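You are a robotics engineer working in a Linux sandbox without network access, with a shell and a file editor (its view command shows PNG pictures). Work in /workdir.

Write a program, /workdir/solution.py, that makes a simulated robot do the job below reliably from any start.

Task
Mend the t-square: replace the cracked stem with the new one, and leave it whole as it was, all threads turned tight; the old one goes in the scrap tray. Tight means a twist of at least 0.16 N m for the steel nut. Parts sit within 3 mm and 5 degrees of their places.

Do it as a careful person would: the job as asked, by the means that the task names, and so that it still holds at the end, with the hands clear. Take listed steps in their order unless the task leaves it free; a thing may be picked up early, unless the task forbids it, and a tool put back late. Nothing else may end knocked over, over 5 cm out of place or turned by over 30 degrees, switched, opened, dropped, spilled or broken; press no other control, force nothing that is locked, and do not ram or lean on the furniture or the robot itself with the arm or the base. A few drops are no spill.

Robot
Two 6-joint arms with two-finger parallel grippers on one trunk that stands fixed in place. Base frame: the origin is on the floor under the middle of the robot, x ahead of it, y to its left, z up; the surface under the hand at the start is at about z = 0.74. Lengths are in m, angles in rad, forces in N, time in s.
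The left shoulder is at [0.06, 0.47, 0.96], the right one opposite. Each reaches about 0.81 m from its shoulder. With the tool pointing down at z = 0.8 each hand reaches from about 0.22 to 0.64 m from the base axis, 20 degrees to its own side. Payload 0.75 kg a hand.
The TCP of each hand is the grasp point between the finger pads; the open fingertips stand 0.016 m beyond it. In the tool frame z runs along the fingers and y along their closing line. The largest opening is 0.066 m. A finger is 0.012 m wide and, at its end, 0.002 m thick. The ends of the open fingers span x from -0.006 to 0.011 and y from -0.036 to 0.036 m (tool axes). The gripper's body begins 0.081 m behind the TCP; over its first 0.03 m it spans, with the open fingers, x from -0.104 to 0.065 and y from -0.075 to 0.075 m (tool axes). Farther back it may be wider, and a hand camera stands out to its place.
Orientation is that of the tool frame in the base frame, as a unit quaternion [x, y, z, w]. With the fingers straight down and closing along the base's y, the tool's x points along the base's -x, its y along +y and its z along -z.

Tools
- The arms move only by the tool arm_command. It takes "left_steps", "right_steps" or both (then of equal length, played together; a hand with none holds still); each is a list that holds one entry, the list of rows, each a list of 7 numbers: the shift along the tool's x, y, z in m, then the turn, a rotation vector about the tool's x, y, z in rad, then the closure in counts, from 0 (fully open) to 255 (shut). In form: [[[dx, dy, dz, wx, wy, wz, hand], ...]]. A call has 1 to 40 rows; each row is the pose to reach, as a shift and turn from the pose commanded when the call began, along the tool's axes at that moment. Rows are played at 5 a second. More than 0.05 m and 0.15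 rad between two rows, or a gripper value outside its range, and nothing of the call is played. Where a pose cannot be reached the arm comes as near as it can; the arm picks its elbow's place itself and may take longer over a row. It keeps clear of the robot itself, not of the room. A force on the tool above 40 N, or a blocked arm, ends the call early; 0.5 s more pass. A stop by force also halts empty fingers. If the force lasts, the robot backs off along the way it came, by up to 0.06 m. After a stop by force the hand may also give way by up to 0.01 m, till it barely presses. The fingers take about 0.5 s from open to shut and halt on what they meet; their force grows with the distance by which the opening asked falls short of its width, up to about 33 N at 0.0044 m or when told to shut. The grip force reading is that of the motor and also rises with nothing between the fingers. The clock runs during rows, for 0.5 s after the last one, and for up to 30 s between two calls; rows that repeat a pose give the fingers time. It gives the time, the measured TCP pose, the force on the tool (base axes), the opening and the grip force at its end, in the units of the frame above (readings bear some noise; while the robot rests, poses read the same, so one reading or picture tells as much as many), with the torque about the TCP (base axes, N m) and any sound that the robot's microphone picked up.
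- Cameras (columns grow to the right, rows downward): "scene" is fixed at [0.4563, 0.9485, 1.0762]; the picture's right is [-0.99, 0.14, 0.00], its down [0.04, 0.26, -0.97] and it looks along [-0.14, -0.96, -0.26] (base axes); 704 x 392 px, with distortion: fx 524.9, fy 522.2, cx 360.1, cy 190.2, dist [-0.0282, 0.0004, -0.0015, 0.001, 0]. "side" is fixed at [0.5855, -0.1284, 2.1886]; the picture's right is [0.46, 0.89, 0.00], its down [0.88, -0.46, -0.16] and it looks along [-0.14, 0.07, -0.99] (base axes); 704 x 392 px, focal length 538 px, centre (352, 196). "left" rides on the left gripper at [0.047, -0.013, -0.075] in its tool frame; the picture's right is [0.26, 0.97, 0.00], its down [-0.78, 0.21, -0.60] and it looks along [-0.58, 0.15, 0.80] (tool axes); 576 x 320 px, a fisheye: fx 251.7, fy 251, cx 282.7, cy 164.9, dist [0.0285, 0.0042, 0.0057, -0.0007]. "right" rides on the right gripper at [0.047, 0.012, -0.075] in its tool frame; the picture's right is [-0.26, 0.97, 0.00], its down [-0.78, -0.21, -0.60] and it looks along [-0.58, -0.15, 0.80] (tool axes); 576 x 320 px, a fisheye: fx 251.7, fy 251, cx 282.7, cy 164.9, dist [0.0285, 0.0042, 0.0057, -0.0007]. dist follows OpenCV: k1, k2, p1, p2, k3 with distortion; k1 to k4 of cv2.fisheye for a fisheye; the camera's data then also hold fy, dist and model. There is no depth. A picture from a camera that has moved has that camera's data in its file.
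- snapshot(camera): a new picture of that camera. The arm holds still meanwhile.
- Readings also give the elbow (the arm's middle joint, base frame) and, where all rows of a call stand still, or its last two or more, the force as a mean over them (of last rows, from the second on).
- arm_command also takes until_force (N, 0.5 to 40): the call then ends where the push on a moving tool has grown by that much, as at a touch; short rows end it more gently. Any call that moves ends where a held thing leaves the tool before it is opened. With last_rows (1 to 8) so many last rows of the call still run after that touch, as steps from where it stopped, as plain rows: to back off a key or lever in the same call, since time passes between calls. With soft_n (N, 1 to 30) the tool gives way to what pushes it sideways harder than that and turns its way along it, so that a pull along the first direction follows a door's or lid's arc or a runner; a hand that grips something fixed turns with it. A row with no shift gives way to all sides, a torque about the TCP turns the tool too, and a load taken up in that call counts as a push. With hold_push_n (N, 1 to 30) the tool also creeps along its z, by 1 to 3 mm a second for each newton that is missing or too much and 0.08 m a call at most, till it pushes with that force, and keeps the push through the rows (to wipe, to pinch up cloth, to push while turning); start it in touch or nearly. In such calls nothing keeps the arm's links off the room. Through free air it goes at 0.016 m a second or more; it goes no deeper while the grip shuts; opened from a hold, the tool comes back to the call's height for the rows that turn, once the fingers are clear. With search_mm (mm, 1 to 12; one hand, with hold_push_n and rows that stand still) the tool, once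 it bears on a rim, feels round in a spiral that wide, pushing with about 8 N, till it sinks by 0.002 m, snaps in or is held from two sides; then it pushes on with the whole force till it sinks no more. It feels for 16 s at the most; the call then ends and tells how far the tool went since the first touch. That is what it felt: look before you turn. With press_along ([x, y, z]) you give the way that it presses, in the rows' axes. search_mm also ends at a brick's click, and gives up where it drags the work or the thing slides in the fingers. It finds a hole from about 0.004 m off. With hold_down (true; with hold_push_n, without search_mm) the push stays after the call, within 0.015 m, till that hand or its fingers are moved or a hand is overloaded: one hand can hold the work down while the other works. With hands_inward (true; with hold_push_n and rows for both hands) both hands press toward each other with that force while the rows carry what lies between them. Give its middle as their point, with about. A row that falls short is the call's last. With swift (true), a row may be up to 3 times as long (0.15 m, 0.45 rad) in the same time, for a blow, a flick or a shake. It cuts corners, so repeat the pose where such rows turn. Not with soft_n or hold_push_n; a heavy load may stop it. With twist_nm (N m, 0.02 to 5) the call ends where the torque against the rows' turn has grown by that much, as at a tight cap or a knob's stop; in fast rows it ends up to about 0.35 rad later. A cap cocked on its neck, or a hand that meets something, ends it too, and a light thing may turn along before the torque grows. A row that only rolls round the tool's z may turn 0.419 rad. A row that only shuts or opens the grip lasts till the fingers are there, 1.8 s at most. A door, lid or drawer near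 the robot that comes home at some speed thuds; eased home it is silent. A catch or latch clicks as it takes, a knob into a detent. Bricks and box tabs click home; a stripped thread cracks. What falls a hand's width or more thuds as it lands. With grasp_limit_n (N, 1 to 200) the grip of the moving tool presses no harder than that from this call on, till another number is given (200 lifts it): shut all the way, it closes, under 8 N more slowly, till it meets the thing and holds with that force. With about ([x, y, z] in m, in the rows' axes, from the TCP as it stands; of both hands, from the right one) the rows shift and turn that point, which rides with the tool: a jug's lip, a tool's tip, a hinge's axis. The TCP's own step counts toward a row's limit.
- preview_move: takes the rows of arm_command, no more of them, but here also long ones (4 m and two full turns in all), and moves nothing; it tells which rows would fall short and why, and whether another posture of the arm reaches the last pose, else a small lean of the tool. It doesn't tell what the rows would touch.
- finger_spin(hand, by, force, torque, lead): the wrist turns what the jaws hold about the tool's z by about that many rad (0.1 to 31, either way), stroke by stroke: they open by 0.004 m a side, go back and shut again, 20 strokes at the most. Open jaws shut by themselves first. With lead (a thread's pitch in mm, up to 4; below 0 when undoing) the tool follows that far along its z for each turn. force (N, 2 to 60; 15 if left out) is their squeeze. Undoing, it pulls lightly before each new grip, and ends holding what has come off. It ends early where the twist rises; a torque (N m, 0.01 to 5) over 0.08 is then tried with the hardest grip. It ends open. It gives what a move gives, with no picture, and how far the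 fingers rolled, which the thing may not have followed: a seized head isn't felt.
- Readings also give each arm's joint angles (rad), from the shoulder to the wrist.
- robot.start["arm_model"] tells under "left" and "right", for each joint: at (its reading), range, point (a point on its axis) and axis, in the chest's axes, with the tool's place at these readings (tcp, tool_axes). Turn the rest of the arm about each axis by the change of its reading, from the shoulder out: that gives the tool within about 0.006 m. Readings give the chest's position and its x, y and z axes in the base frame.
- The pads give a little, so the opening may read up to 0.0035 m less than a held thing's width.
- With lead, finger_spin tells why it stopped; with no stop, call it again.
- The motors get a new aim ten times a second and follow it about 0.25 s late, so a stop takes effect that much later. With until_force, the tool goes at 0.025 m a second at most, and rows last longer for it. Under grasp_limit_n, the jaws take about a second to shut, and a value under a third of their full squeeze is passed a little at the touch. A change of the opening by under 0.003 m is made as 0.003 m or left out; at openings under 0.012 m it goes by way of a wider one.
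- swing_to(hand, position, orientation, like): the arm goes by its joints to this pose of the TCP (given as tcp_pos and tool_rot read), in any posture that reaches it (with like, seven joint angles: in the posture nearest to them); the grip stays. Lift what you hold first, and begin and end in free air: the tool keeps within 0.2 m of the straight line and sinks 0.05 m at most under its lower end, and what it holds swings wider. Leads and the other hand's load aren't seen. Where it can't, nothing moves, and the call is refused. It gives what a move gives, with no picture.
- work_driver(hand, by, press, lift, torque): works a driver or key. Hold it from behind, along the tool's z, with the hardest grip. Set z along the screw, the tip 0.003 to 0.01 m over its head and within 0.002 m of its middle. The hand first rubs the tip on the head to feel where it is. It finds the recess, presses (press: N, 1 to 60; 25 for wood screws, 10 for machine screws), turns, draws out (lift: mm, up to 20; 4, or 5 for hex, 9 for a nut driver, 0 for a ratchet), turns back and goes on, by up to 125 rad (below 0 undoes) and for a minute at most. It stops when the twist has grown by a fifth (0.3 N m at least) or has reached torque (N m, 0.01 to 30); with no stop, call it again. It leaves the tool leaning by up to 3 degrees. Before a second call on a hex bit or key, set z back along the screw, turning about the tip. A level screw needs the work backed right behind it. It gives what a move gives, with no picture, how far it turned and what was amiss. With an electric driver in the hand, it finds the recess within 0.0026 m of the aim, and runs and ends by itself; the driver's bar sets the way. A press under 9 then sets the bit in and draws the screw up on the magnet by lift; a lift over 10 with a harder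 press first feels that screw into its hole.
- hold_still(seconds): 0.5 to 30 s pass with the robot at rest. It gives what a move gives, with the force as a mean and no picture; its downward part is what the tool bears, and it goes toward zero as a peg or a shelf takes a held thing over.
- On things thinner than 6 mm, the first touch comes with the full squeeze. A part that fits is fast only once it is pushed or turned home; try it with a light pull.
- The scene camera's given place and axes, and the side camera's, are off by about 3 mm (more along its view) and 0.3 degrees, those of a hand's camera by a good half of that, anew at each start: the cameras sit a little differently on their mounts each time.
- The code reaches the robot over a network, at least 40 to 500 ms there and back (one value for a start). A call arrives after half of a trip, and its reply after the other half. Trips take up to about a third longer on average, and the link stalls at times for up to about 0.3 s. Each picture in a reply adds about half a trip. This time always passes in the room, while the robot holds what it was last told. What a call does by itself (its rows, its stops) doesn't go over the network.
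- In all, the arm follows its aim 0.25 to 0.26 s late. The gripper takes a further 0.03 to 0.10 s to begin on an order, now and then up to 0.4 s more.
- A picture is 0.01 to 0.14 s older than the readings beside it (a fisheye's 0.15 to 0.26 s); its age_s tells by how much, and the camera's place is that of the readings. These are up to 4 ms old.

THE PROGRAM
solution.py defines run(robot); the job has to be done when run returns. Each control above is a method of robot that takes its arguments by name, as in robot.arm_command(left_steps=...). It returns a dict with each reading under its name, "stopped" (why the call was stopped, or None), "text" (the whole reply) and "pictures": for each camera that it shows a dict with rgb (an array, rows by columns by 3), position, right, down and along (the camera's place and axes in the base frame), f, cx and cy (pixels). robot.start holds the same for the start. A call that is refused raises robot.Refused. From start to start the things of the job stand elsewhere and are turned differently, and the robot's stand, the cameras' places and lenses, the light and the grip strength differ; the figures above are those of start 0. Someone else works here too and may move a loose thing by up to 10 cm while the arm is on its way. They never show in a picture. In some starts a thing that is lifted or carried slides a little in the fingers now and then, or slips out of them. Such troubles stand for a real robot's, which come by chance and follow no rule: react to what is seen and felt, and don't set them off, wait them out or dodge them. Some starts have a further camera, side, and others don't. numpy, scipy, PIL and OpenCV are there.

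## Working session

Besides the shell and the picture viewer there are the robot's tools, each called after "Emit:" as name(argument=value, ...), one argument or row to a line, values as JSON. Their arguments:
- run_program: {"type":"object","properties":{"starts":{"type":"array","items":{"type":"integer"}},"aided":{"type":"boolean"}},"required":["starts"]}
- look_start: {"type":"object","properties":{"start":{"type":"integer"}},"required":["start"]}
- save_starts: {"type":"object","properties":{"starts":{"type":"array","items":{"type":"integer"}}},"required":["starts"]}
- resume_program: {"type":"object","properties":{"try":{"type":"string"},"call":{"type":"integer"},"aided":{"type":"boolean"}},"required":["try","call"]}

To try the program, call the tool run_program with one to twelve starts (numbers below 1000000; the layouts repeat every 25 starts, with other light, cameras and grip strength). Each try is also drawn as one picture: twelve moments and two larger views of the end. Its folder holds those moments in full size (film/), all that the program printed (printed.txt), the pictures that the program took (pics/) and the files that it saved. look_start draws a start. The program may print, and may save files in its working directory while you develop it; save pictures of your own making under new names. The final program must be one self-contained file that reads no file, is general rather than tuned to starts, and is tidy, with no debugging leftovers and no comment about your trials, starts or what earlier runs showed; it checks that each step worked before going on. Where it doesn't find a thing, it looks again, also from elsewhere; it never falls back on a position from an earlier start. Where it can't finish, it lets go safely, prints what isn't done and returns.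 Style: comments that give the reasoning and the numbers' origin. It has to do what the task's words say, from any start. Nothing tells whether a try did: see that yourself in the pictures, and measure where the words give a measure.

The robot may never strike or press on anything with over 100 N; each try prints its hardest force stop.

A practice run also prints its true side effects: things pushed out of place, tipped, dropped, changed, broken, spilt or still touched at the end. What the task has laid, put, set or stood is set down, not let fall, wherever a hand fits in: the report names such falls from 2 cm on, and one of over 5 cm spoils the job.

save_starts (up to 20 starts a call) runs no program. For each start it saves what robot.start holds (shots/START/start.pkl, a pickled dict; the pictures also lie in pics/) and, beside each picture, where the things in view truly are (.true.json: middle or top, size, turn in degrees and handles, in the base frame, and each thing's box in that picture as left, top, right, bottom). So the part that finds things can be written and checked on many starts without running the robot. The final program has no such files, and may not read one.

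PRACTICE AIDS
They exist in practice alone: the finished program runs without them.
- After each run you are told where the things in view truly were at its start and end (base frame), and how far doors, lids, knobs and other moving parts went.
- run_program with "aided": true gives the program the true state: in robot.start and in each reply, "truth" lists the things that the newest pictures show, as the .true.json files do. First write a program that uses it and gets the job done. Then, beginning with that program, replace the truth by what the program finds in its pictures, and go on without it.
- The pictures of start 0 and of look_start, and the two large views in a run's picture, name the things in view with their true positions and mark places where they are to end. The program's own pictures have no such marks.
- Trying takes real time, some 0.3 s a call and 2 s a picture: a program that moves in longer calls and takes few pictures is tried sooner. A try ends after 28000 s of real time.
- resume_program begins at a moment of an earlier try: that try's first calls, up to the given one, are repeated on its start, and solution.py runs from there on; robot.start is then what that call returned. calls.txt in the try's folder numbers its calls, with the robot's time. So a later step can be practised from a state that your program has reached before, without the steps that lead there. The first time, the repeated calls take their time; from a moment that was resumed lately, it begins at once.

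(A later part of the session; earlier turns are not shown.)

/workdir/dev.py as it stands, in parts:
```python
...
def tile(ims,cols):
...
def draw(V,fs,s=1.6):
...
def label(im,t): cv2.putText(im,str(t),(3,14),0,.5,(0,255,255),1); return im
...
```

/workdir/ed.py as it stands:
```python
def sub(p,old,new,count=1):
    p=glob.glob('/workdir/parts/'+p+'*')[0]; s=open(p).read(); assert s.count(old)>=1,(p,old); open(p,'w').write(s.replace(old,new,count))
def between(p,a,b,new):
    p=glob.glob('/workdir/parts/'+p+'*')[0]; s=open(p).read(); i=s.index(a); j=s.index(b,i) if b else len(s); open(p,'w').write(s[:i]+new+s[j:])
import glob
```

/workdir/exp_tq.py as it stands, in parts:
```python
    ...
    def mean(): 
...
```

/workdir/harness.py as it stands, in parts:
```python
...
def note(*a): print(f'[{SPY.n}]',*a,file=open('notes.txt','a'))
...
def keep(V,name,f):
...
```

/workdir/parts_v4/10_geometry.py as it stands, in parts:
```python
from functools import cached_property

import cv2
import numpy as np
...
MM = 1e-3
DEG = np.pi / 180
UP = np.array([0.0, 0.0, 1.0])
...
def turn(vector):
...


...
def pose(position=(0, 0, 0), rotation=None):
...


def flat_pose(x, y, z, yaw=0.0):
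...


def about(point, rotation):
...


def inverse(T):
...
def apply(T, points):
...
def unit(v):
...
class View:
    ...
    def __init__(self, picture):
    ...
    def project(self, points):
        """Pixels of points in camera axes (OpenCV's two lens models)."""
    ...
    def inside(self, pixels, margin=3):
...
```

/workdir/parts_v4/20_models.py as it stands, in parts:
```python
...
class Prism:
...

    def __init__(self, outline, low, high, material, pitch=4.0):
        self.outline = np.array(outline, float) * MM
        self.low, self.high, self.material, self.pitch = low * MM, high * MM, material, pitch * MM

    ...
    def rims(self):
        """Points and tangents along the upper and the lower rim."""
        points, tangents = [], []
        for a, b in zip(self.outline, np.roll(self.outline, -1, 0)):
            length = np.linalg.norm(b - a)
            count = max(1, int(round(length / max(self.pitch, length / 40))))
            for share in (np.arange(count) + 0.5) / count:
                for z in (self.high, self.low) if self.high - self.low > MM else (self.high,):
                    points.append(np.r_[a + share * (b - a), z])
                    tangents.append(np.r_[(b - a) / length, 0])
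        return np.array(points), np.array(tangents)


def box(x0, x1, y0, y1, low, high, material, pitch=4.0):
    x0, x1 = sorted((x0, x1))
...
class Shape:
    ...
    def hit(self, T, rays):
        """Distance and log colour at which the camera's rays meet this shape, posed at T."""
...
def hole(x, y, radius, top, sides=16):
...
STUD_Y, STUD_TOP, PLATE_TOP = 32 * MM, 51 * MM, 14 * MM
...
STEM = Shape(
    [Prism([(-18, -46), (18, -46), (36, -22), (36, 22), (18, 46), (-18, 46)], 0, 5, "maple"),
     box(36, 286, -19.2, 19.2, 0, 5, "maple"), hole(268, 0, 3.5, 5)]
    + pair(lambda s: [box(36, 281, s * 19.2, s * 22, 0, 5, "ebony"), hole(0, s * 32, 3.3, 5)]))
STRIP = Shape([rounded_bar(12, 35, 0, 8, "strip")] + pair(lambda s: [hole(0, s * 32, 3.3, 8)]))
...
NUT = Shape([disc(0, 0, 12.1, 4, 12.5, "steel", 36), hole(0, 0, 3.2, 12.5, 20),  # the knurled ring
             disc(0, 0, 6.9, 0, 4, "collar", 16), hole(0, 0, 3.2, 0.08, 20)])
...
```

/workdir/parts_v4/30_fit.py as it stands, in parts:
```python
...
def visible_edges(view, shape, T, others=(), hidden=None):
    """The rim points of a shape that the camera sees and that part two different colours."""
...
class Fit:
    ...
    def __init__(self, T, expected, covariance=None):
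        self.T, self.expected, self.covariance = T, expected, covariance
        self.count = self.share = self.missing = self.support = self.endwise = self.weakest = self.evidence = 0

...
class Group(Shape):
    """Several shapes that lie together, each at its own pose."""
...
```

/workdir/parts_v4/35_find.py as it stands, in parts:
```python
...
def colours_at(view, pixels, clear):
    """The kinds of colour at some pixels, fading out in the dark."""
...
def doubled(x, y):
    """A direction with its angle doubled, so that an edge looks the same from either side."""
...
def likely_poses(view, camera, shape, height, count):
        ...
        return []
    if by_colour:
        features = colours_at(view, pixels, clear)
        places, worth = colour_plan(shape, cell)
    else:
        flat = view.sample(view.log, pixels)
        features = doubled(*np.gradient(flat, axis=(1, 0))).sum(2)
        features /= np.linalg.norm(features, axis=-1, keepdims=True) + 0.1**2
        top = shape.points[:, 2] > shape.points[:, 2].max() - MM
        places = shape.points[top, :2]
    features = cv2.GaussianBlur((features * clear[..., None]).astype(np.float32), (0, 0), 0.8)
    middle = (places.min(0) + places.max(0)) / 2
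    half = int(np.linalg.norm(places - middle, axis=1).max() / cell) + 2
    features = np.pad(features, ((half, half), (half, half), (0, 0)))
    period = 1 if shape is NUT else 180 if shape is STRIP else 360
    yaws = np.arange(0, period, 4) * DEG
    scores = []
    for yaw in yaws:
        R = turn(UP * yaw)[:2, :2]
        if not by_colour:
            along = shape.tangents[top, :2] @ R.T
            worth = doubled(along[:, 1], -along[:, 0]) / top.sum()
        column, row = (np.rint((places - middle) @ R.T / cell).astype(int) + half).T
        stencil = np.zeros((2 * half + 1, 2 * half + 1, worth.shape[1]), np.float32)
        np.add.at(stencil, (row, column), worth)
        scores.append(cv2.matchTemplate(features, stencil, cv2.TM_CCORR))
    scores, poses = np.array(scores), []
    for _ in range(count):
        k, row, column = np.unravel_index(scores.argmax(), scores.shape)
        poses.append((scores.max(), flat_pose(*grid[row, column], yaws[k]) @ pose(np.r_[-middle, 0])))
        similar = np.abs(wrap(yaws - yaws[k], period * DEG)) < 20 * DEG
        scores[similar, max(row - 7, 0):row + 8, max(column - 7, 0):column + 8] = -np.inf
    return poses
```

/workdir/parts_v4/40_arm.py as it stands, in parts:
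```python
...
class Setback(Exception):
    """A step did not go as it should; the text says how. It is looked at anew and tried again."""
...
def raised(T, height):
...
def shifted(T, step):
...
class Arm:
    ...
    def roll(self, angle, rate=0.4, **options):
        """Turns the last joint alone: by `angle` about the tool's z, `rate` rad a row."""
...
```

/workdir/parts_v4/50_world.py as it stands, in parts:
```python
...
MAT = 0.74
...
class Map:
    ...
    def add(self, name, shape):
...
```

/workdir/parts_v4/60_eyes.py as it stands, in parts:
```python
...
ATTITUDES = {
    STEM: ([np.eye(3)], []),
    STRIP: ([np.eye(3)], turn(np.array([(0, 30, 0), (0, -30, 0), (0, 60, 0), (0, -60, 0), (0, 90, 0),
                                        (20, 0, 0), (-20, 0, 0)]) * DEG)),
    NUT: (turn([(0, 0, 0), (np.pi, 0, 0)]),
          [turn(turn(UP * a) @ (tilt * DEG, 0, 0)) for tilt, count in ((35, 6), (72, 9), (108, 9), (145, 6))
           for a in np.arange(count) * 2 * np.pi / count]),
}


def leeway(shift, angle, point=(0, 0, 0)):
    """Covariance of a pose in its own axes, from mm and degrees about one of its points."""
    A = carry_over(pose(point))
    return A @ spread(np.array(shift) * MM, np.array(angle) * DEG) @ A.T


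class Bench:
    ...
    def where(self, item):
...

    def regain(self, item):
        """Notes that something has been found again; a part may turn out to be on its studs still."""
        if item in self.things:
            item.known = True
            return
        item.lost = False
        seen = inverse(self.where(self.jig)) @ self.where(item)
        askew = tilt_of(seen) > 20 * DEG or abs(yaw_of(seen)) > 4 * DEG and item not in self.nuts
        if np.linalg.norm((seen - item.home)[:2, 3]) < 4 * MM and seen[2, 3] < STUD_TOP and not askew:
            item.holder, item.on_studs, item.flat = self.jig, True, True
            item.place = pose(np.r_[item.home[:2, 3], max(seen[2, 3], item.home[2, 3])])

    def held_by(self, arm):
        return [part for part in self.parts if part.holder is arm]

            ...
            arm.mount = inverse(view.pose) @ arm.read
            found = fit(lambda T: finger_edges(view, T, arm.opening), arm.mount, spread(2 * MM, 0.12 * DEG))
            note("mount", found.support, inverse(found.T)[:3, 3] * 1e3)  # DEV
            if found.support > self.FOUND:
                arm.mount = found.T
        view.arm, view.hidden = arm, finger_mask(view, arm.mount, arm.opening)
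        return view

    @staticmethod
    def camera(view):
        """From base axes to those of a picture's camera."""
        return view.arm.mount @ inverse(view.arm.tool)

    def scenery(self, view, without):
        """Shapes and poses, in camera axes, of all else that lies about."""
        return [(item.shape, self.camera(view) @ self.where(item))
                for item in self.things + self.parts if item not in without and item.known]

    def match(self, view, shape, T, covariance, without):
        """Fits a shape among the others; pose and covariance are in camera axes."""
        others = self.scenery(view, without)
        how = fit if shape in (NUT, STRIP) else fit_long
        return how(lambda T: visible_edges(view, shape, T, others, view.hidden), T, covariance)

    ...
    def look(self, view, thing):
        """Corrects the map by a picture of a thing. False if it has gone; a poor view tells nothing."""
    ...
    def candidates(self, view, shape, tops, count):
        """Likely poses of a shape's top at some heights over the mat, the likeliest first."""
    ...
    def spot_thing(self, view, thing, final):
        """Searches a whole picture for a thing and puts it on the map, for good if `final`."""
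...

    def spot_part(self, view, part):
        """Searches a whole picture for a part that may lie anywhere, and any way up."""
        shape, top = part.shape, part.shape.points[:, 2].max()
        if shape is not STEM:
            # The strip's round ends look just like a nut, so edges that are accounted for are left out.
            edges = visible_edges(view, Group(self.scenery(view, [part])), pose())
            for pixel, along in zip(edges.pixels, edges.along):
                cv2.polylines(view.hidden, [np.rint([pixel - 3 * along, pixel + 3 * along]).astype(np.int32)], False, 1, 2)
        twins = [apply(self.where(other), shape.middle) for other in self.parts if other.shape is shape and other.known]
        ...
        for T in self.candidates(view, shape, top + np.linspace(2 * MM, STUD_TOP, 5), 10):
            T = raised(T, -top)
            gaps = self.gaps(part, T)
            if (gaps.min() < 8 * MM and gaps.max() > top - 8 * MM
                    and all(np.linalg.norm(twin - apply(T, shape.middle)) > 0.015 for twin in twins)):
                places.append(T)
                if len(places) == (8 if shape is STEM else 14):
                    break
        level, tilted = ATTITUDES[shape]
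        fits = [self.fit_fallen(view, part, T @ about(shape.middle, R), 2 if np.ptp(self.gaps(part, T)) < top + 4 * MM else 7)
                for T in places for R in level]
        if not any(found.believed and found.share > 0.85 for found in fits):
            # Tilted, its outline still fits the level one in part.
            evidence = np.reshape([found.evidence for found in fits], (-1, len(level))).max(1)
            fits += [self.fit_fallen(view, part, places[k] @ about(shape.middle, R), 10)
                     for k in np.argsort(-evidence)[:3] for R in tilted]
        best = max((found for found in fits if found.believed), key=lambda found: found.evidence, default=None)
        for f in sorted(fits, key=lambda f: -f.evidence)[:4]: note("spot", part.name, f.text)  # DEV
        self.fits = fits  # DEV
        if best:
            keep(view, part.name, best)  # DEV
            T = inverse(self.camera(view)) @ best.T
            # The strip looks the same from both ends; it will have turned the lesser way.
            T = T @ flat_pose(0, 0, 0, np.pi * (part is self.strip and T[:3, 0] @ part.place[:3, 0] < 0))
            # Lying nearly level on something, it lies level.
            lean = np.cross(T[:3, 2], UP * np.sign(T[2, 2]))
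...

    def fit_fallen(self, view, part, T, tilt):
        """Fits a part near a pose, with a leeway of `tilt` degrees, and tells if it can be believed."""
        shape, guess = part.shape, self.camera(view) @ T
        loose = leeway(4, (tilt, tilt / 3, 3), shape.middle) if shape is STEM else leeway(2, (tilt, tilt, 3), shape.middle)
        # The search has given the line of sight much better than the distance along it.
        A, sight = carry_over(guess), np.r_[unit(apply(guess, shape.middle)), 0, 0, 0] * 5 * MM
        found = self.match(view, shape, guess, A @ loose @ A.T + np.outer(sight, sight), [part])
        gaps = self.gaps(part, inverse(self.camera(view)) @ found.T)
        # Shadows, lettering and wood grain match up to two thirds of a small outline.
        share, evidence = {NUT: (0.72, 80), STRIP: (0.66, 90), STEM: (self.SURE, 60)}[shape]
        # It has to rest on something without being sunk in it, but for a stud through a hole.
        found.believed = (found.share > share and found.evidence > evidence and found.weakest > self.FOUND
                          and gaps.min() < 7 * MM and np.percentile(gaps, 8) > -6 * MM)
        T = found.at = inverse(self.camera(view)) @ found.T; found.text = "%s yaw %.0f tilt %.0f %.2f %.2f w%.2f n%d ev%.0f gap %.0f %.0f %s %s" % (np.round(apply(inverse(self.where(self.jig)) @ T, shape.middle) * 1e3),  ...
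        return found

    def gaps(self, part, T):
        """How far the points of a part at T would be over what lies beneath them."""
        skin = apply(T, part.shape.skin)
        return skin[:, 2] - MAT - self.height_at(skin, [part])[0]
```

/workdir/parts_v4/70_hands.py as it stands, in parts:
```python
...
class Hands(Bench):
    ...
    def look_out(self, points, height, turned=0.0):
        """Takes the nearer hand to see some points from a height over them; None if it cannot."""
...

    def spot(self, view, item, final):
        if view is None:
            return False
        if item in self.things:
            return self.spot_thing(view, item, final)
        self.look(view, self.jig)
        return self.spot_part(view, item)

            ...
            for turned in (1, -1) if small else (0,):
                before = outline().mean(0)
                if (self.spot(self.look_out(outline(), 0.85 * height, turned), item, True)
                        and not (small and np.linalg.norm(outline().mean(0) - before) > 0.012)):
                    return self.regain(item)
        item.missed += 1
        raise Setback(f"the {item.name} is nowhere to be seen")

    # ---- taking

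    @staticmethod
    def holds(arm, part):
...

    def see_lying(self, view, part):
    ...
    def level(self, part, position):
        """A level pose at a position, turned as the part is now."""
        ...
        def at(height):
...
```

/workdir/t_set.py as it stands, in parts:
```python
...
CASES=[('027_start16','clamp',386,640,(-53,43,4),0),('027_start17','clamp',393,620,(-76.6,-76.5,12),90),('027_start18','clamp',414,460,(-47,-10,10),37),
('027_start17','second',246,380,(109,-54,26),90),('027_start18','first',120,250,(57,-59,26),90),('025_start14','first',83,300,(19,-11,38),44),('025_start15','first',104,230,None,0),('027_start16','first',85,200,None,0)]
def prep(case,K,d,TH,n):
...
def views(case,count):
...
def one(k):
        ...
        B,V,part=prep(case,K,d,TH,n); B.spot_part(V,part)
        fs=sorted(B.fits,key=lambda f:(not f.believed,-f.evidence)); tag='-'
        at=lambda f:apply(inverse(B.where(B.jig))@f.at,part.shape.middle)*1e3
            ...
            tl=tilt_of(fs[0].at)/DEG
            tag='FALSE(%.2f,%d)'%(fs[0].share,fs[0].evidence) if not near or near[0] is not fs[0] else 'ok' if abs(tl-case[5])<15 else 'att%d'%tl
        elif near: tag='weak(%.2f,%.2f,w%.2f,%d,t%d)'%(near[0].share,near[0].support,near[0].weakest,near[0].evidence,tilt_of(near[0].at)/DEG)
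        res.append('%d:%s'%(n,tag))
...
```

View /workdir/v/a.png

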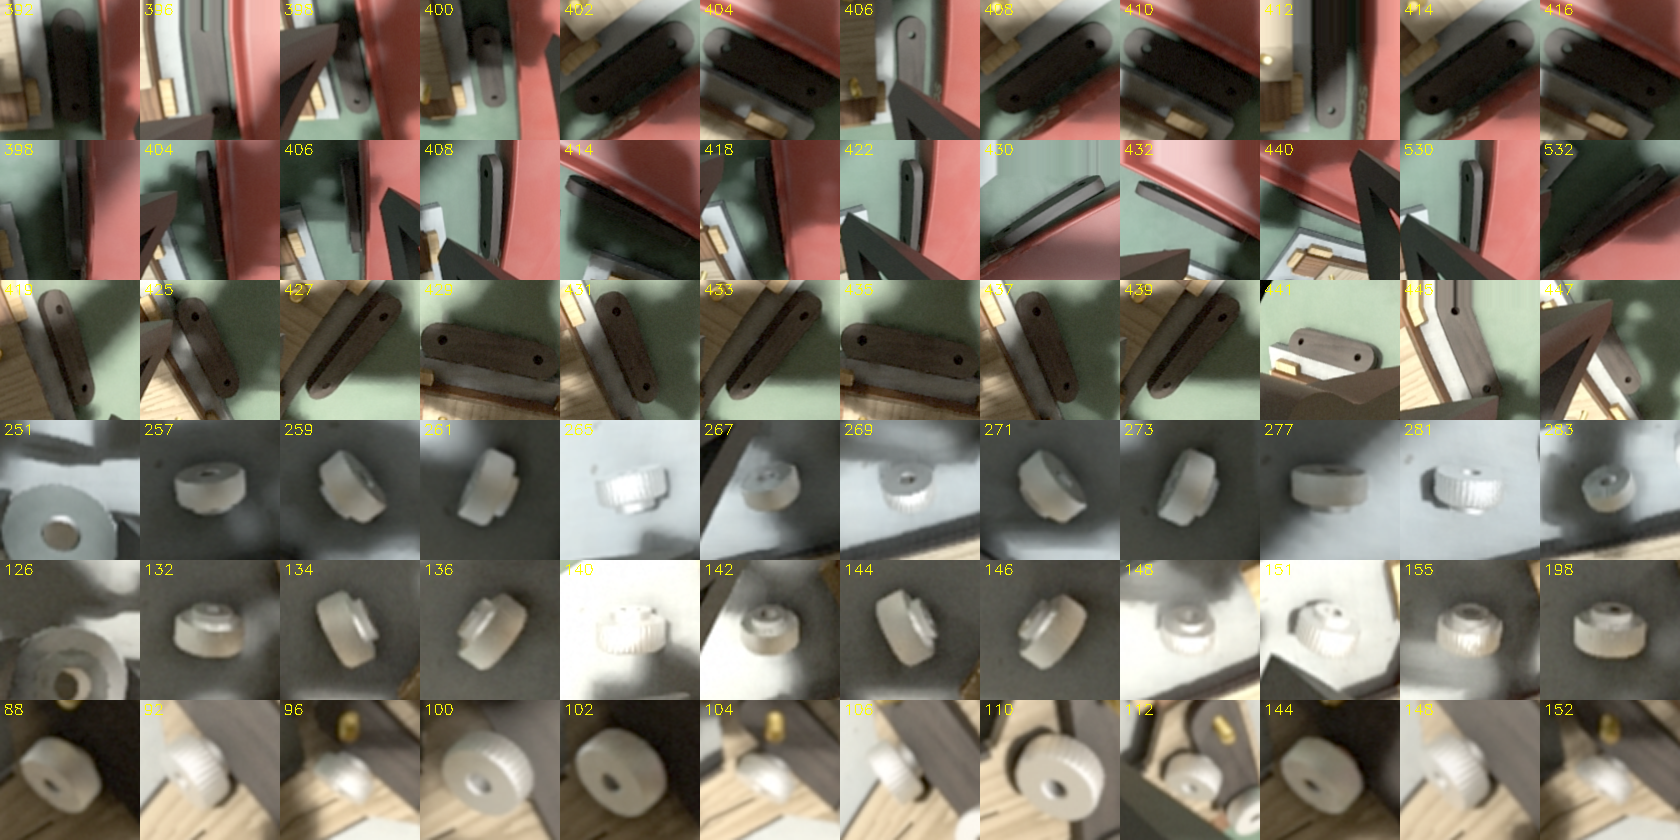

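```bash
cd /workdir && cat > /tmp/e3.py <<'EOF'
from ed import *
sub('20','''    def __init__(self, outline, low, high, material, pitch=4.0):
''','''    def __init__(self, outline, low, high, material, pitch=4.0):
''')
sub('20','''                    tangents.append(np.r_[(b - a) / length, 0])
''','''                    tangents.append(np.r_[(b - a) / length, 0])
            if self.material == "steel":  # a nut may be seen from the side, where its flanks are its outline
                points += [np.r_[a, z] for z in np.linspace(self.low, self.high, 5)[1:-1]]
                tangents += [UP] * 3
''')
between('60','    STRIP: ([np.eye(3)]','}\n\n\ndef leeway','''    STRIP: ([np.eye(3)], turn(np.array([(0, 30, 0), (0, -30, 0), (0, 60, 0), (0, -60, 0), (0, 90, 0),
                                        (20, 0, 0), (-20, 0, 0)]) * DEG)),
    NUT: (turn([(0, 0, 0), (np.pi, 0, 0)]),
          [turn(turn(UP * a) @ (tilt * DEG, 0, 0)) for tilt, count in ((25, 6), (52, 9), (90, 15), (128, 9), (155, 6))
           for a in np.arange(count) * 2 * np.pi / count]),
''')
between('60','        level, tilted = ATTITUDES[shape]','        for f in sorted(fits','''        level, tilted = ATTITUDES[shape]
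        fits = [self.fit_fallen(view, part, T @ about(shape.middle, R), 2 if np.ptp(self.gaps(part, T)) < top + 4 * MM else 7)
                for T in places for R in level]
        if not any(found.merit > 0.7 * found.count > 30 for found in fits):
            # Tilted, its outline still fits the level one in part.
            evidence = np.reshape([found.evidence for found in fits], (-1, len(level))).max(1)
            fits += [self.fit_fallen(view, part, self.resting(view, part, places[k] @ about(shape.middle, R)), 9)
                     for k in np.argsort(-evidence)[:3 if shape is NUT else 8] for R in tilted]
        best = max((found for found in fits if found.merit > 12), key=lambda found: found.merit, default=None)
''')
sub('60','for f in sorted(fits, key=lambda f: -f.evidence)[:4]','for f in sorted(fits, key=lambda f: -f.merit)[:2]')
sub('60','''    def fit_fallen(self''','''    def resting(self, view, part, T):
        """A pose moved along the camera's line of sight till the part just touches what is beneath it."""
        sight = unit(apply(T, part.shape.middle) - inverse(self.camera(view))[:3, 3])
        for _ in range(2):
            T = shifted(T, -sight / sight[2] * np.percentile(self.gaps(part, T), 3))
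        return T

    def fit_fallen(self''')
between('60','        # Shadows, lettering and wood grain','        T = found.at','''        # It has to rest on something without being sunk in it, but for a stud through a hole.
        if found.weakest > self.FOUND and gaps.min() < 7 * MM and np.percentile(gaps, 8) > -6 * MM:
            # A true outline shows to about 87 %, one matched by chance to 45 %, so a miss weighs twice
            # as much as a hit. The nut mirrors the room and has no excuse in the shade.
            found.merit = found.count * (3 - 2 / (found.share if shape is NUT else found.support))
        found.believed = found.merit > 12  # DEV
''')
sub('60','"", "BELIEVED"','"m%.0f" % found.merit, "BELIEVED"')
sub('30','self.weakest = self.evidence = 0','self.weakest = self.evidence = self.merit = 0')
sub('35','''        top = shape.points[:, 2] > shape.points[:, 2].max() - MM
''','''        top = shape.points[:, 2] > shape.points[:, 2].max() - MM
        groups = [np.abs(shape.tangents[top, 1]) > 0.99]
''')
sub('35','''        groups = [np.abs(shape.tangents[top, 1]) > 0.99]
''','')
between('35','        if not by_colour:\n            along','    scores, poses = np.array','''        if not by_colour:
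            along = shape.tangents[top, :2] @ R.T
            worth = doubled(along[:, 1], -along[:, 0]) * weight[:, None] / weight.sum()
        column, row = (np.rint((places - middle) @ R.T / cell).astype(int) + half).T
        stencil = np.zeros((2 * half + 1, 2 * half + 1, worth.shape[1]), np.float32)
        np.add.at(stencil, (row, column), worth)
        scores.append(cv2.matchTemplate(features, stencil, cv2.TM_CCORR))
''')
sub('35','''        places = shape.points[top, :2]
''','''        places = shape.points[top, :2]
        # Many things have two long edges, so the strip's round ends count more.
        weight = 1 + 2.0 * (np.abs(shape.tangents[top, 0]) > 0.3) * (shape is STRIP)
''')
EOF
python3 /tmp/e3.py && sed -i 's/key=lambda f:(not f.believed,-f.evidence)/key=lambda f:(-f.merit,-f.evidence)/; s/%(fs\[0\].share,fs\[0\].evidence)/%(fs[0].share,fs[0].merit)/; s/else .ok. if abs(tl-case\[5\])<15 else .att%d.%tl/else "ok%d"%fs[0].merit if abs(tl-case[5])<15 else "att%d(%d)"%(tl,fs[0].merit)/; s/near\[0\].weakest,near\[0\].evidence/near[0].weakest,near[0].merit/' t_set.py && OMP_NUM_THREADS=1 OPENBLAS_NUM_THREADS=1 timeout 570 python3 t_set.py
```

```text
027_start16 clamp 5.8s 392:weak(0.29,0.53,w0.47,0,t30) 396:- 398:att22(35) 400:ok93 402:weak(0.43,0.69,w0.67,5,t0) 404:ok13 406:- 408:ok30 410:weak(0.45,0.71,w0.70,9,t0) 412:ok45 414:FALSE(0.84,49) 416:ok22
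027_start17 clamp 7.1s 398:att107(57) 404:weak(0.49,0.65,w0.32,0,t113) 406:FALSE(0.81,44) 408:ok35 414:weak(0.23,0.30,w0.31,0,t20) 418:weak(0.45,0.59,w0.45,0,t12) 422:ok52 430:ok45 432:ok49 440:FALSE(0.85,25) 530:ok58 532:weak(0.40,0.67,w0.59,0,t74)
027_start18 clamp 6.2s 419:ok77 425:ok83 427:ok65 429:ok85 431:ok73 433:ok58 435:ok81 437:att0(61) 439:ok73 441:weak(0.72,0.72,w0.47,0,t75) 445:FALSE(0.64,33) 447:-
027_start17 second 10.4s 251:- 257:ok44 259:weak(0.34,0.35,w0.35,0,t0) 261:ok13 265:weak(0.41,0.41,w0.39,0,t0) 267:- 269:FALSE(0.84,37) 271:weak(0.47,0.48,w0.49,0,t161) 273:weak(0.40,0.43,w0.42,0,t179) 277:FALSE(0.85,20) 281:- 283:ok50
027_start18 first 10.6s 126:- 132:ok29 134:ok34 136:weak(0.00,0.00,w0.00,0,t3) 140:FALSE(0.82,15) 142:ok52 144:ok31 146:weak(0.36,0.38,w0.37,0,t179) 148:FALSE(0.82,23) 151:FALSE(0.77,18) 155:FALSE(0.93,45) 198:ok25
025_start14 first 10.2s 88:ok53 92:weak(0.49,0.49,w0.46,0,t90) 96:weak(0.72,0.72,w0.80,6,t52) 100:ok35 102:ok65 104:ok21 106:- 110:ok24 112:- 144:weak(0.31,0.38,w0.39,0,t2) 148:- 152:weak(0.57,0.57,w0.55,0,t150)
025_start15 first 9.2s 106:FALSE(0.77,16) 116:- 126:- 136:- 146:FALSE(0.79,12) 156:- 166:- 179:- 190:- 200:- 211:- 221:FALSE(0.75,15)
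027_start16 first 9.5s 90:- 98:- 106:- 114:FALSE(0.78,15) 122:- 130:FALSE(0.78,24) 138:- 146:- 154:- 162:- 170:- 178:-
```

```bash
cd /workdir && python3 -c "
import cv2,numpy as np
from dev import tile
def g(k,i): a=cv2.imread('v/c%d.png'%k); return a[i//3*320:i//3*320+320,i%3*576:i%3*576+576]
cv2.imwrite('v/a.png',tile([g(0,10),g(1,2),g(1,9),g(2,10),g(3,2),g(3,6),g(3,9),g(4,4),g(4,8),g(4,10),g(7,3),g(7,5)],3))"
```

```text
(no output)
```

View /workdir/v/a.png

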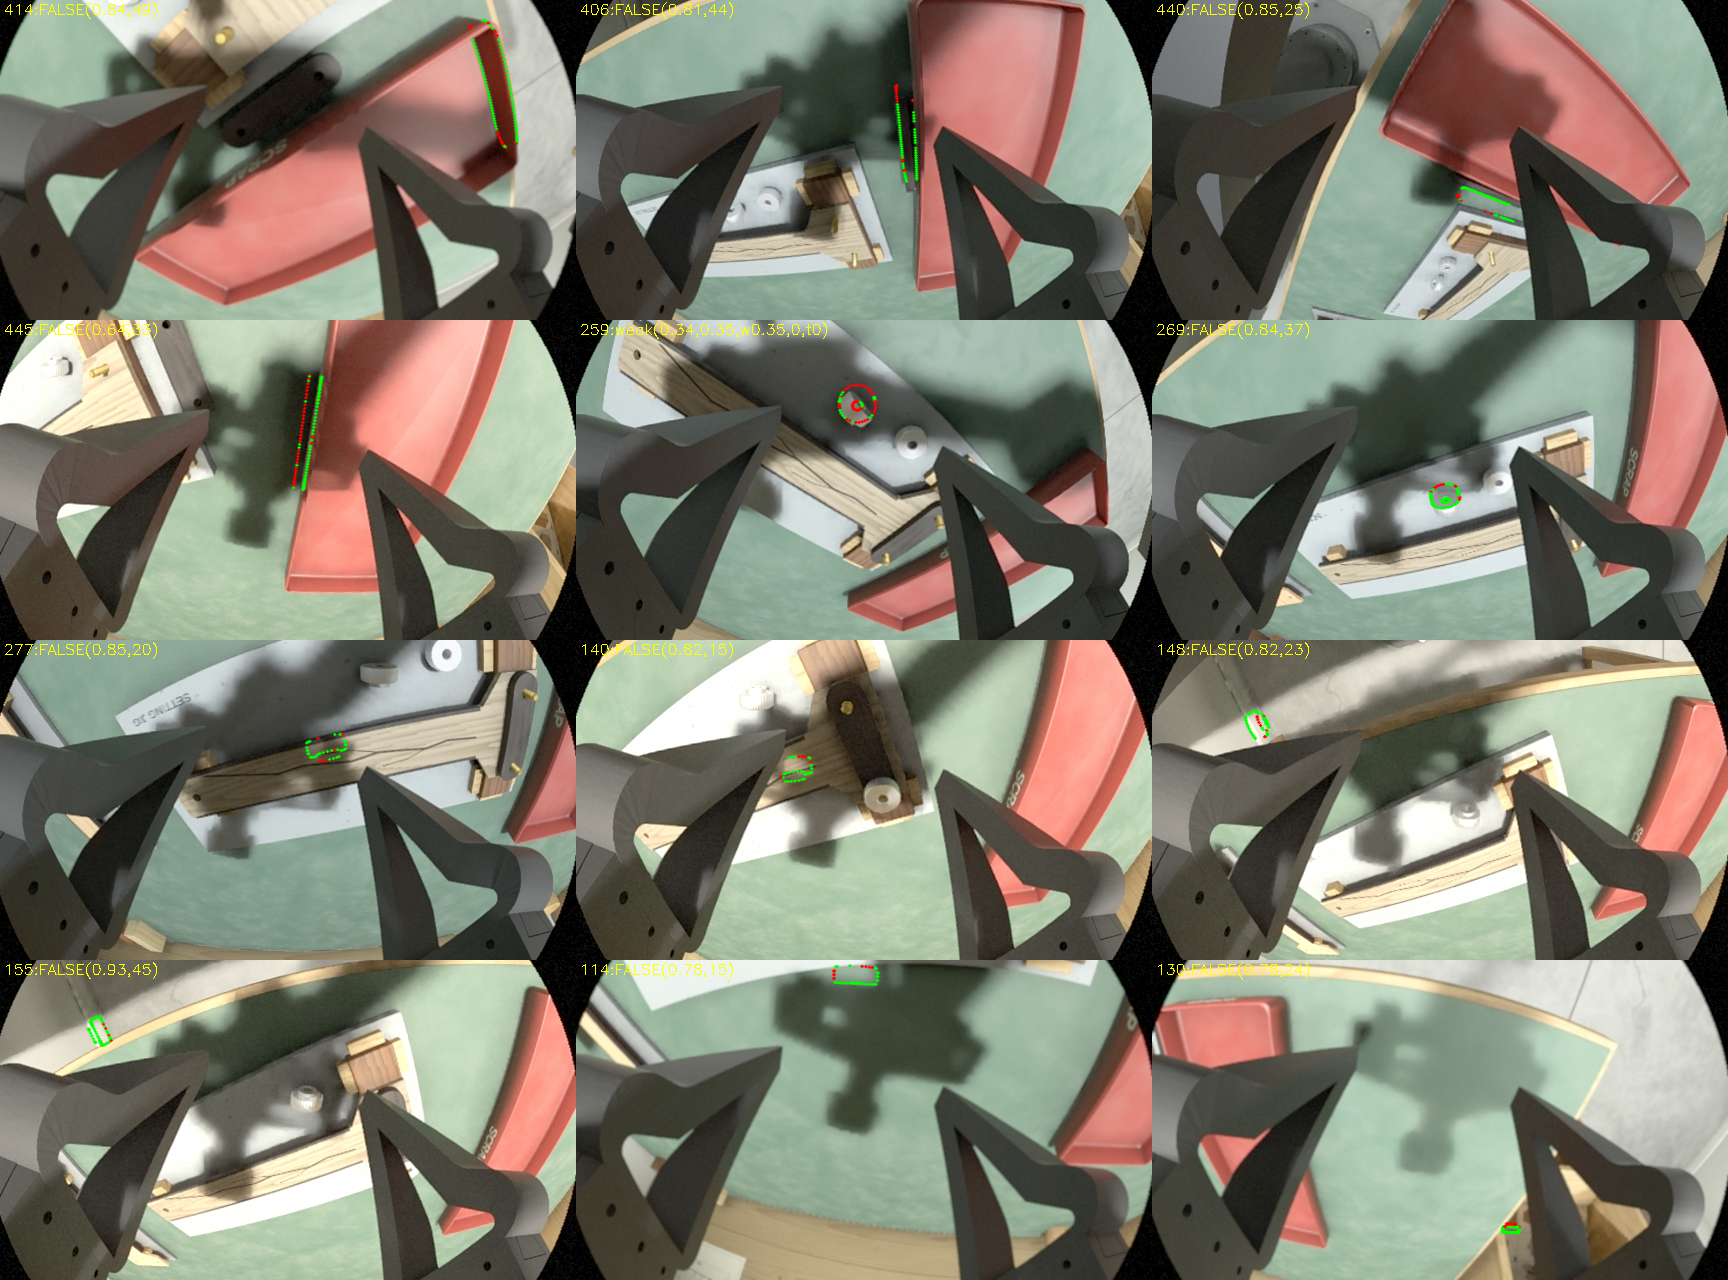

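```bash
cd /workdir && cat > /tmp/e4.py <<'EOF'
from ed import *
between('60','    def spot_part(self','    def resting(self','''    def fallen_places(self, view, part):
        """Level poses near which a picture suggests a lost part, the likeliest first."""
        shape, top = part.shape, part.shape.points[:, 2].max()
        twins = [apply(self.where(other), shape.middle) for other in self.parts if other.shape is shape and other.known]
        # It may lie on anything from the mat to the studs' tops.
        for T in self.candidates(view, shape, top + np.linspace(2 * MM, STUD_TOP, 5), 10):
            T = raised(T, -top)
            gaps = self.gaps(part, T)
            if (gaps.min() < 8 * MM and gaps.max() > top - 8 * MM
                    and all(np.linalg.norm(twin - apply(T, shape.middle)) > 0.015 for twin in twins)):
                yield T

    def spot_part(self, view, part):
        """Searches a whole picture for a part that may lie anywhere, and any way up. Gives the fit's merit."""
        shape = part.shape
        if shape is not STEM:
            # The strip's round ends look just like a nut, so edges that are accounted for are left out.
            edges = visible_edges(view, Group(self.scenery(view, [part])), pose())
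            for pixel, along in zip(edges.pixels, edges.along):
                cv2.polylines(view.hidden, [np.rint([pixel - 3 * along, pixel + 3 * along]).astype(np.int32)], False, 1, 2)
        places, (level, tilted) = list(islice(self.fallen_places(view, part), 14)), ATTITUDES[shape]
        fits = [self.fit_fallen(view, part, T @ about(shape.middle, R), 2 if np.ptp(self.gaps(part, T)) < 0.016 else 7)
                for T in places for R in level]
        if not any(found.merit > 0.7 * found.count > 30 for found in fits):
            # Tilted, its outline still matches the level one in part.
            sights = []
            for T in places:
                sight = unit(apply(self.camera(view) @ T, shape.middle))
                if len(sights) < 4 and all(np.linalg.norm(sight - other) > 0.04 for other in sights):
                    sights.append(sight)
                    fits += [self.fit_fallen(view, part, self.resting(view, part, T @ about(shape.middle, R)), 9) for R in tilted]
        fits.append(self.fit_fallen(view, part, self.where(part), 9))
        best = max(fits, key=lambda found: found.merit)
        for f in sorted(fits, key=lambda f: -f.merit)[:1]: note("spot", part.name, f.text)  # DEV
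        self.fits = fits  # DEV
        if best.merit < 12:
            return 0
        keep(view, part.name, best)  # DEV
        T = inverse(self.camera(view)) @ best.T
        # The strip looks the same from both ends; it will have turned the lesser way.
        T = T @ flat_pose(0, 0, 0, np.pi * (part is self.strip and T[:3, 0] @ part.place[:3, 0] < 0))
        # Lying nearly level on something, it lies level.
        lean = np.cross(T[:3, 2], UP * np.sign(T[2, 2]))
        flat = T @ about(shape.middle, turn(lean @ T[:3, :3]))
        drop = np.percentile(self.gaps(part, flat), 6)
        part.flat = np.linalg.norm(lean) < 6 * DEG and abs(drop) < 4 * MM
        part.place = raised(flat, -drop) if part.flat else T
        return best.merit

''')
sub('10','from functools import cached_property\n','from functools import cached_property\nfrom itertools import islice\n')
sub('60','''        if found.weakest > self.FOUND and gaps.min() < 7 * MM and np.percentile(gaps, 8) > -6 * MM:
''','''        if (found.weakest > self.FOUND and gaps.min() < 7 * MM and np.percentile(gaps, 8) > -6 * MM
                and not self.coloured(view, apply(found.T, shape.skin))):
''')
sub('60','''    def gaps(self''','''    @staticmethod
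    def coloured(view, points):
        """Whether the picture is green or red at some points, as no part of the t-square is."""
        pixels = view.project(points)[None]
        mat, grey, wood, red = colours_at(view, pixels, view.inside(pixels))[0].sum(0)
        return mat + red > grey + wood

    def gaps(self''')
sub('35','''        top = shape.points[:, 2] > shape.points[:, 2].max() - MM
        places = shape.points[top, :2]
''','''        top = (shape.points[:, 2] > shape.points[:, 2].max() - MM)
        places = shape.points[top, :2]
''')
sub('35','''    scores, poses = np.array(scores), []
''','''    scores, poses = np.array(scores), []
    if shape is NUT:  # it mirrors the room, so in the hand's shadow it is a bright spot however it lies
        grey = flat.mean(-1)
        around = [np.roll(cv2.blur(grey, (5, 5)), np.rint(0.019 / cell * np.array([np.cos(a), np.sin(a)])).astype(int), (0, 1))
                  for a in np.arange(8) * np.pi / 4]
        scores += np.clip(cv2.blur(grey, (7, 7)) - np.sort(around, 0)[-2], 0, 0.4) * clear
''')
between('70','    def spot(self, view','    # ---- taking','''    def sweep(self, near, height):
        """Pictures around a point first, then all over the table."""
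        around = [near + 0.08 * np.array([np.cos(a), np.sin(a)]) for a in np.arange(6) * np.pi / 3]
        table = [np.array([x, y]) for x in np.arange(0.34, 0.7, 1.2 * height) for y in np.arange(-0.45, 0.46, 0.15)]
        points = [near] + around + sorted(table, key=lambda p: np.linalg.norm(p - near))
        return filter(None, (self.look_out([[*point, MAT + 0.02]], height) for point in points))

    def outline(self, item):
        return apply(self.where(item), item.shape.points)

    def find_thing(self, thing, near):
        for view in self.sweep(np.array(near), 0.22):
            if self.spot_thing(view, thing, False):
                # It has to show again in a picture aimed straight at it.
                view = self.look_out(self.outline(thing), 0.19)
                if view and self.spot_thing(view, thing, True):
                    thing.known = True
                    return True
        return False

    def find_part(self, part, near):
        """A part has to show at one place from two sides, the hand's shadow falling differently."""
        height = 0.22 if part.shape is STEM else 0.1  # a nut has to be some 25 pixels wide to be told
        sightings = []
        for view in self.sweep(near, height):
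            for turned in (None, 1, -1):
                if turned:
                    view = self.look_out(self.outline(part), 0.85 * height, turned) or view
                for thing in (self.jig, self.tray):
                    self.look(view, thing)
                merit, middle = self.spot_part(view, part), self.outline(part).mean(0)
                if merit:
                    sightings.append((merit, middle, part.place, part.flat))
                    same = [entry for entry in sightings if np.linalg.norm(entry[1] - middle) < 0.012]
                    if len(same) > 1 and sum(entry[0] for entry in same) > 60:
                        part.place, part.flat = max(same, key=lambda entry: entry[0])[2:]
                        self.regain(part)
                        return True
                elif not turned:
                    break
        return False

    def find(self, item, near=None):
        near = self.outline(item).mean(0)[:2] if near is None else near
        if item.missed > 3 or not (self.find_thing if item in self.things else self.find_part)(item, near):
            item.missed += 1
            raise Setback(f"the {item.name} is nowhere to be seen, or cannot be got at")

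''')
sub('70','''                if turned:
                    view = self.look_out(self.outline(part), 0.85 * height, turned) or view
''','''                view = self.look_out(self.outline(part), 0.85 * height, turned) if turned else view
                if view is None:
                    break
''')
sub('60','''        """Notes that something has been found again; a part may turn out to be on its studs still."""
        if item in self.things:
            item.known = True
            return
''','''        """Notes that a part has been found again; it may turn out to be on its studs still."""
''')
import re,glob
p=glob.glob('parts/60*')[0]; s=open(p).read(); i=s.index('    def regain'); j=s.index('    def held_by'); open(p,'w').write(s[:i]+s[i:j].replace('item','part')+s[j:])
EOF
python3 /tmp/e4.py && OMP_NUM_THREADS=1 OPENBLAS_NUM_THREADS=1 timeout 578 python3 t_set.py
```

```text
027_start16 clamp 4.2s 392:weak(0.29,0.53,w0.47,0,t30) 396:- 398:att22(35) 400:ok93 402:weak(0.43,0.69,w0.67,5,t0) 404:ok13 406:- 408:ok30 410:weak(0.45,0.71,w0.70,9,t0) 412:ok45 414:ok24 416:ok22
027_start17 clamp 5.0s 398:att107(57) 404:weak(0.30,0.43,w0.42,0,t1) 406:- 408:ok35 414:- 418:weak(0.20,0.31,w0.29,0,t5) 422:weak(0.93,0.93,w0.51,0,t92) 430:ok45 432:ok41 440:- 530:weak(0.62,0.64,w0.24,0,t14) 532:weak(0.40,0.67,w0.59,0,t74)
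027_start18 clamp 4.4s 419:ok77 425:ok83 427:ok58 429:ok85 431:ok73 433:ok58 435:ok81 437:att0(61) 439:ok71 441:weak(0.72,0.72,w0.47,0,t75) 445:- 447:-
027_start17 second 12.2s 251:weak(0.31,0.31,w0.29,0,t179) 257:ok44 259:ok34 261:ok13 265:- 267:weak(0.60,0.60,w0.60,-10,t0) 269:- 271:weak(0.47,0.48,w0.49,0,t161) 273:weak(0.67,0.68,w0.65,0,t77) 277:- 281:weak(0.37,0.37,w0.37,0,t179) 283:FALSE(0.78,14)
027_start18 first 11.9s 126:weak(0.27,0.27,w0.27,0,t0) 132:ok29 134:ok34 136:ok37 140:FALSE(0.82,15) 142:FALSE(0.76,12) 144:ok31 146:ok35 148:FALSE(0.87,32) 151:- 155:ok43 198:ok25
025_start14 first 11.0s 88:ok53 92:- 96:weak(0.45,0.45,w0.43,0,t175) 100:weak(0.50,0.50,w0.50,0,t19) 102:ok65 104:ok21 106:- 110:- 112:ok31 144:ok47 148:- 152:weak(0.50,0.50,w0.47,0,t35)
025_start15 first 11.1s 106:FALSE(0.77,16) 116:FALSE(0.81,13) 126:- 136:- 146:- 156:- 166:- 179:- 190:FALSE(0.89,26) 200:- 211:- 221:-
027_start16 first 11.0s 90:- 98:- 106:- 114:- 122:- 130:- 138:- 146:- 154:- 162:- 170:- 178:-
```

```bash
cd /workdir && cat > t_dbg.py <<'EOF'
from t_set import *
k=int(sys.argv[1]); case=CASES[k]; K,d,TH,ns=views(case,12); ims=[]
for n in map(int,sys.argv[2:]):
    B,V,part=prep(case,K,d,TH,n); J=B.where(B.jig); P=apply(J,np.array(case[4])*MM)
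    px=V.project(apply(B.camera(V),[P]))[0]
    pl=list(islice(B.fallen_places(V,part),14))
    print(n,'ranks',[i for i,T in enumerate(pl) if np.linalg.norm(V.project(apply(B.camera(V)@T,[part.shape.middle]))[0]-px)<12])
    fs=[B.fit_fallen(V,part,pose(P-R@part.shape.middle,R),9) for R in ATTITUDES[part.shape][1]]
    fs.sort(key=lambda f:-f.share*min(f.count,30))
    for f in fs[:2]: print('  ',f.text)
    im=draw(V,fs[0],5); x,y=(px*5).astype(int); im=cv2.getRectSubPix(im,(400,400),(float(x),float(y))); ims.append(label(im,n))
cv2.imwrite('v/a.png',tile(ims,4))
EOF
python3 t_dbg.py 3 261 271 273 277 283 265 281 267
```

```text
261 ranks [0]
   [108. -57.  27.] yaw -82 tilt 89 0.81 0.77 w0.85 n36 ev63 gap 3 4 m14 BELIEVED
   [109. -54.  26.] yaw 77 tilt 89 0.69 0.69 w0.73 n45 ev76 gap 2 3 m5 
271 ranks [0]
   [110. -54.  27.] yaw 85 tilt 89 0.83 0.83 w0.85 n65 ev154 gap 3 4 m39 BELIEVED
   [109. -56.  27.] yaw -34 tilt 82 0.69 0.69 w0.69 n34 ev59 gap 2 4 m4 
273 ranks [0, 1]
   [108. -56.  26.] yaw -38 tilt 83 0.72 0.72 w0.73 n28 ev42 gap 2 3 m6 
   [109. -53.  27.] yaw 42 tilt 84 0.61 0.61 w0.58 n46 ev73 gap 2 4 m-14 
277 ranks []
   [109. -54.  26.] yaw -86 tilt 89 0.83 0.83 w0.82 n60 ev114 gap -0 3 m36 BELIEVED
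   [109. -52.  26.] yaw 137 tilt 97 0.76 0.76 w0.71 n41 ev62 gap 0 2 m15 BELIEVED
283 ranks [10]
   [109. -54.  27.] yaw -87 tilt 91 0.94 0.94 w0.92 n65 ev165 gap 1 3 m57 BELIEVED
   [109. -54.  26.] yaw 114 tilt 93 0.90 0.90 w0.88 n64 ev153 gap 1 2 m50 BELIEVED
265 ranks []
   [108. -52.  24.] yaw -100 tilt 95 0.80 0.80 w0.88 n37 ev55 gap -2 0 m19 BELIEVED
   [107. -53.  27.] yaw 138 tilt 97 0.74 0.74 w0.68 n34 ev41 gap 2 3 m10 
281 ranks []
   [110. -54.  27.] yaw 139 tilt 98 0.62 0.62 w0.63 n43 ev63 gap 2 3 m-9 
   [112. -60.  29.] yaw -45 tilt 84 0.62 0.62 w0.60 n31 ev68 gap 4 5 m-7 
267 ranks [7]
   [109. -54.  25.] yaw 65 tilt 88 0.89 0.89 w0.88 n49 ev121 gap 0 1 m37 BELIEVED
   [108. -54.  26.] yaw -89 tilt 90 0.89 0.89 w0.89 n54 ev136 gap 0 3 m40 BELIEVED
```

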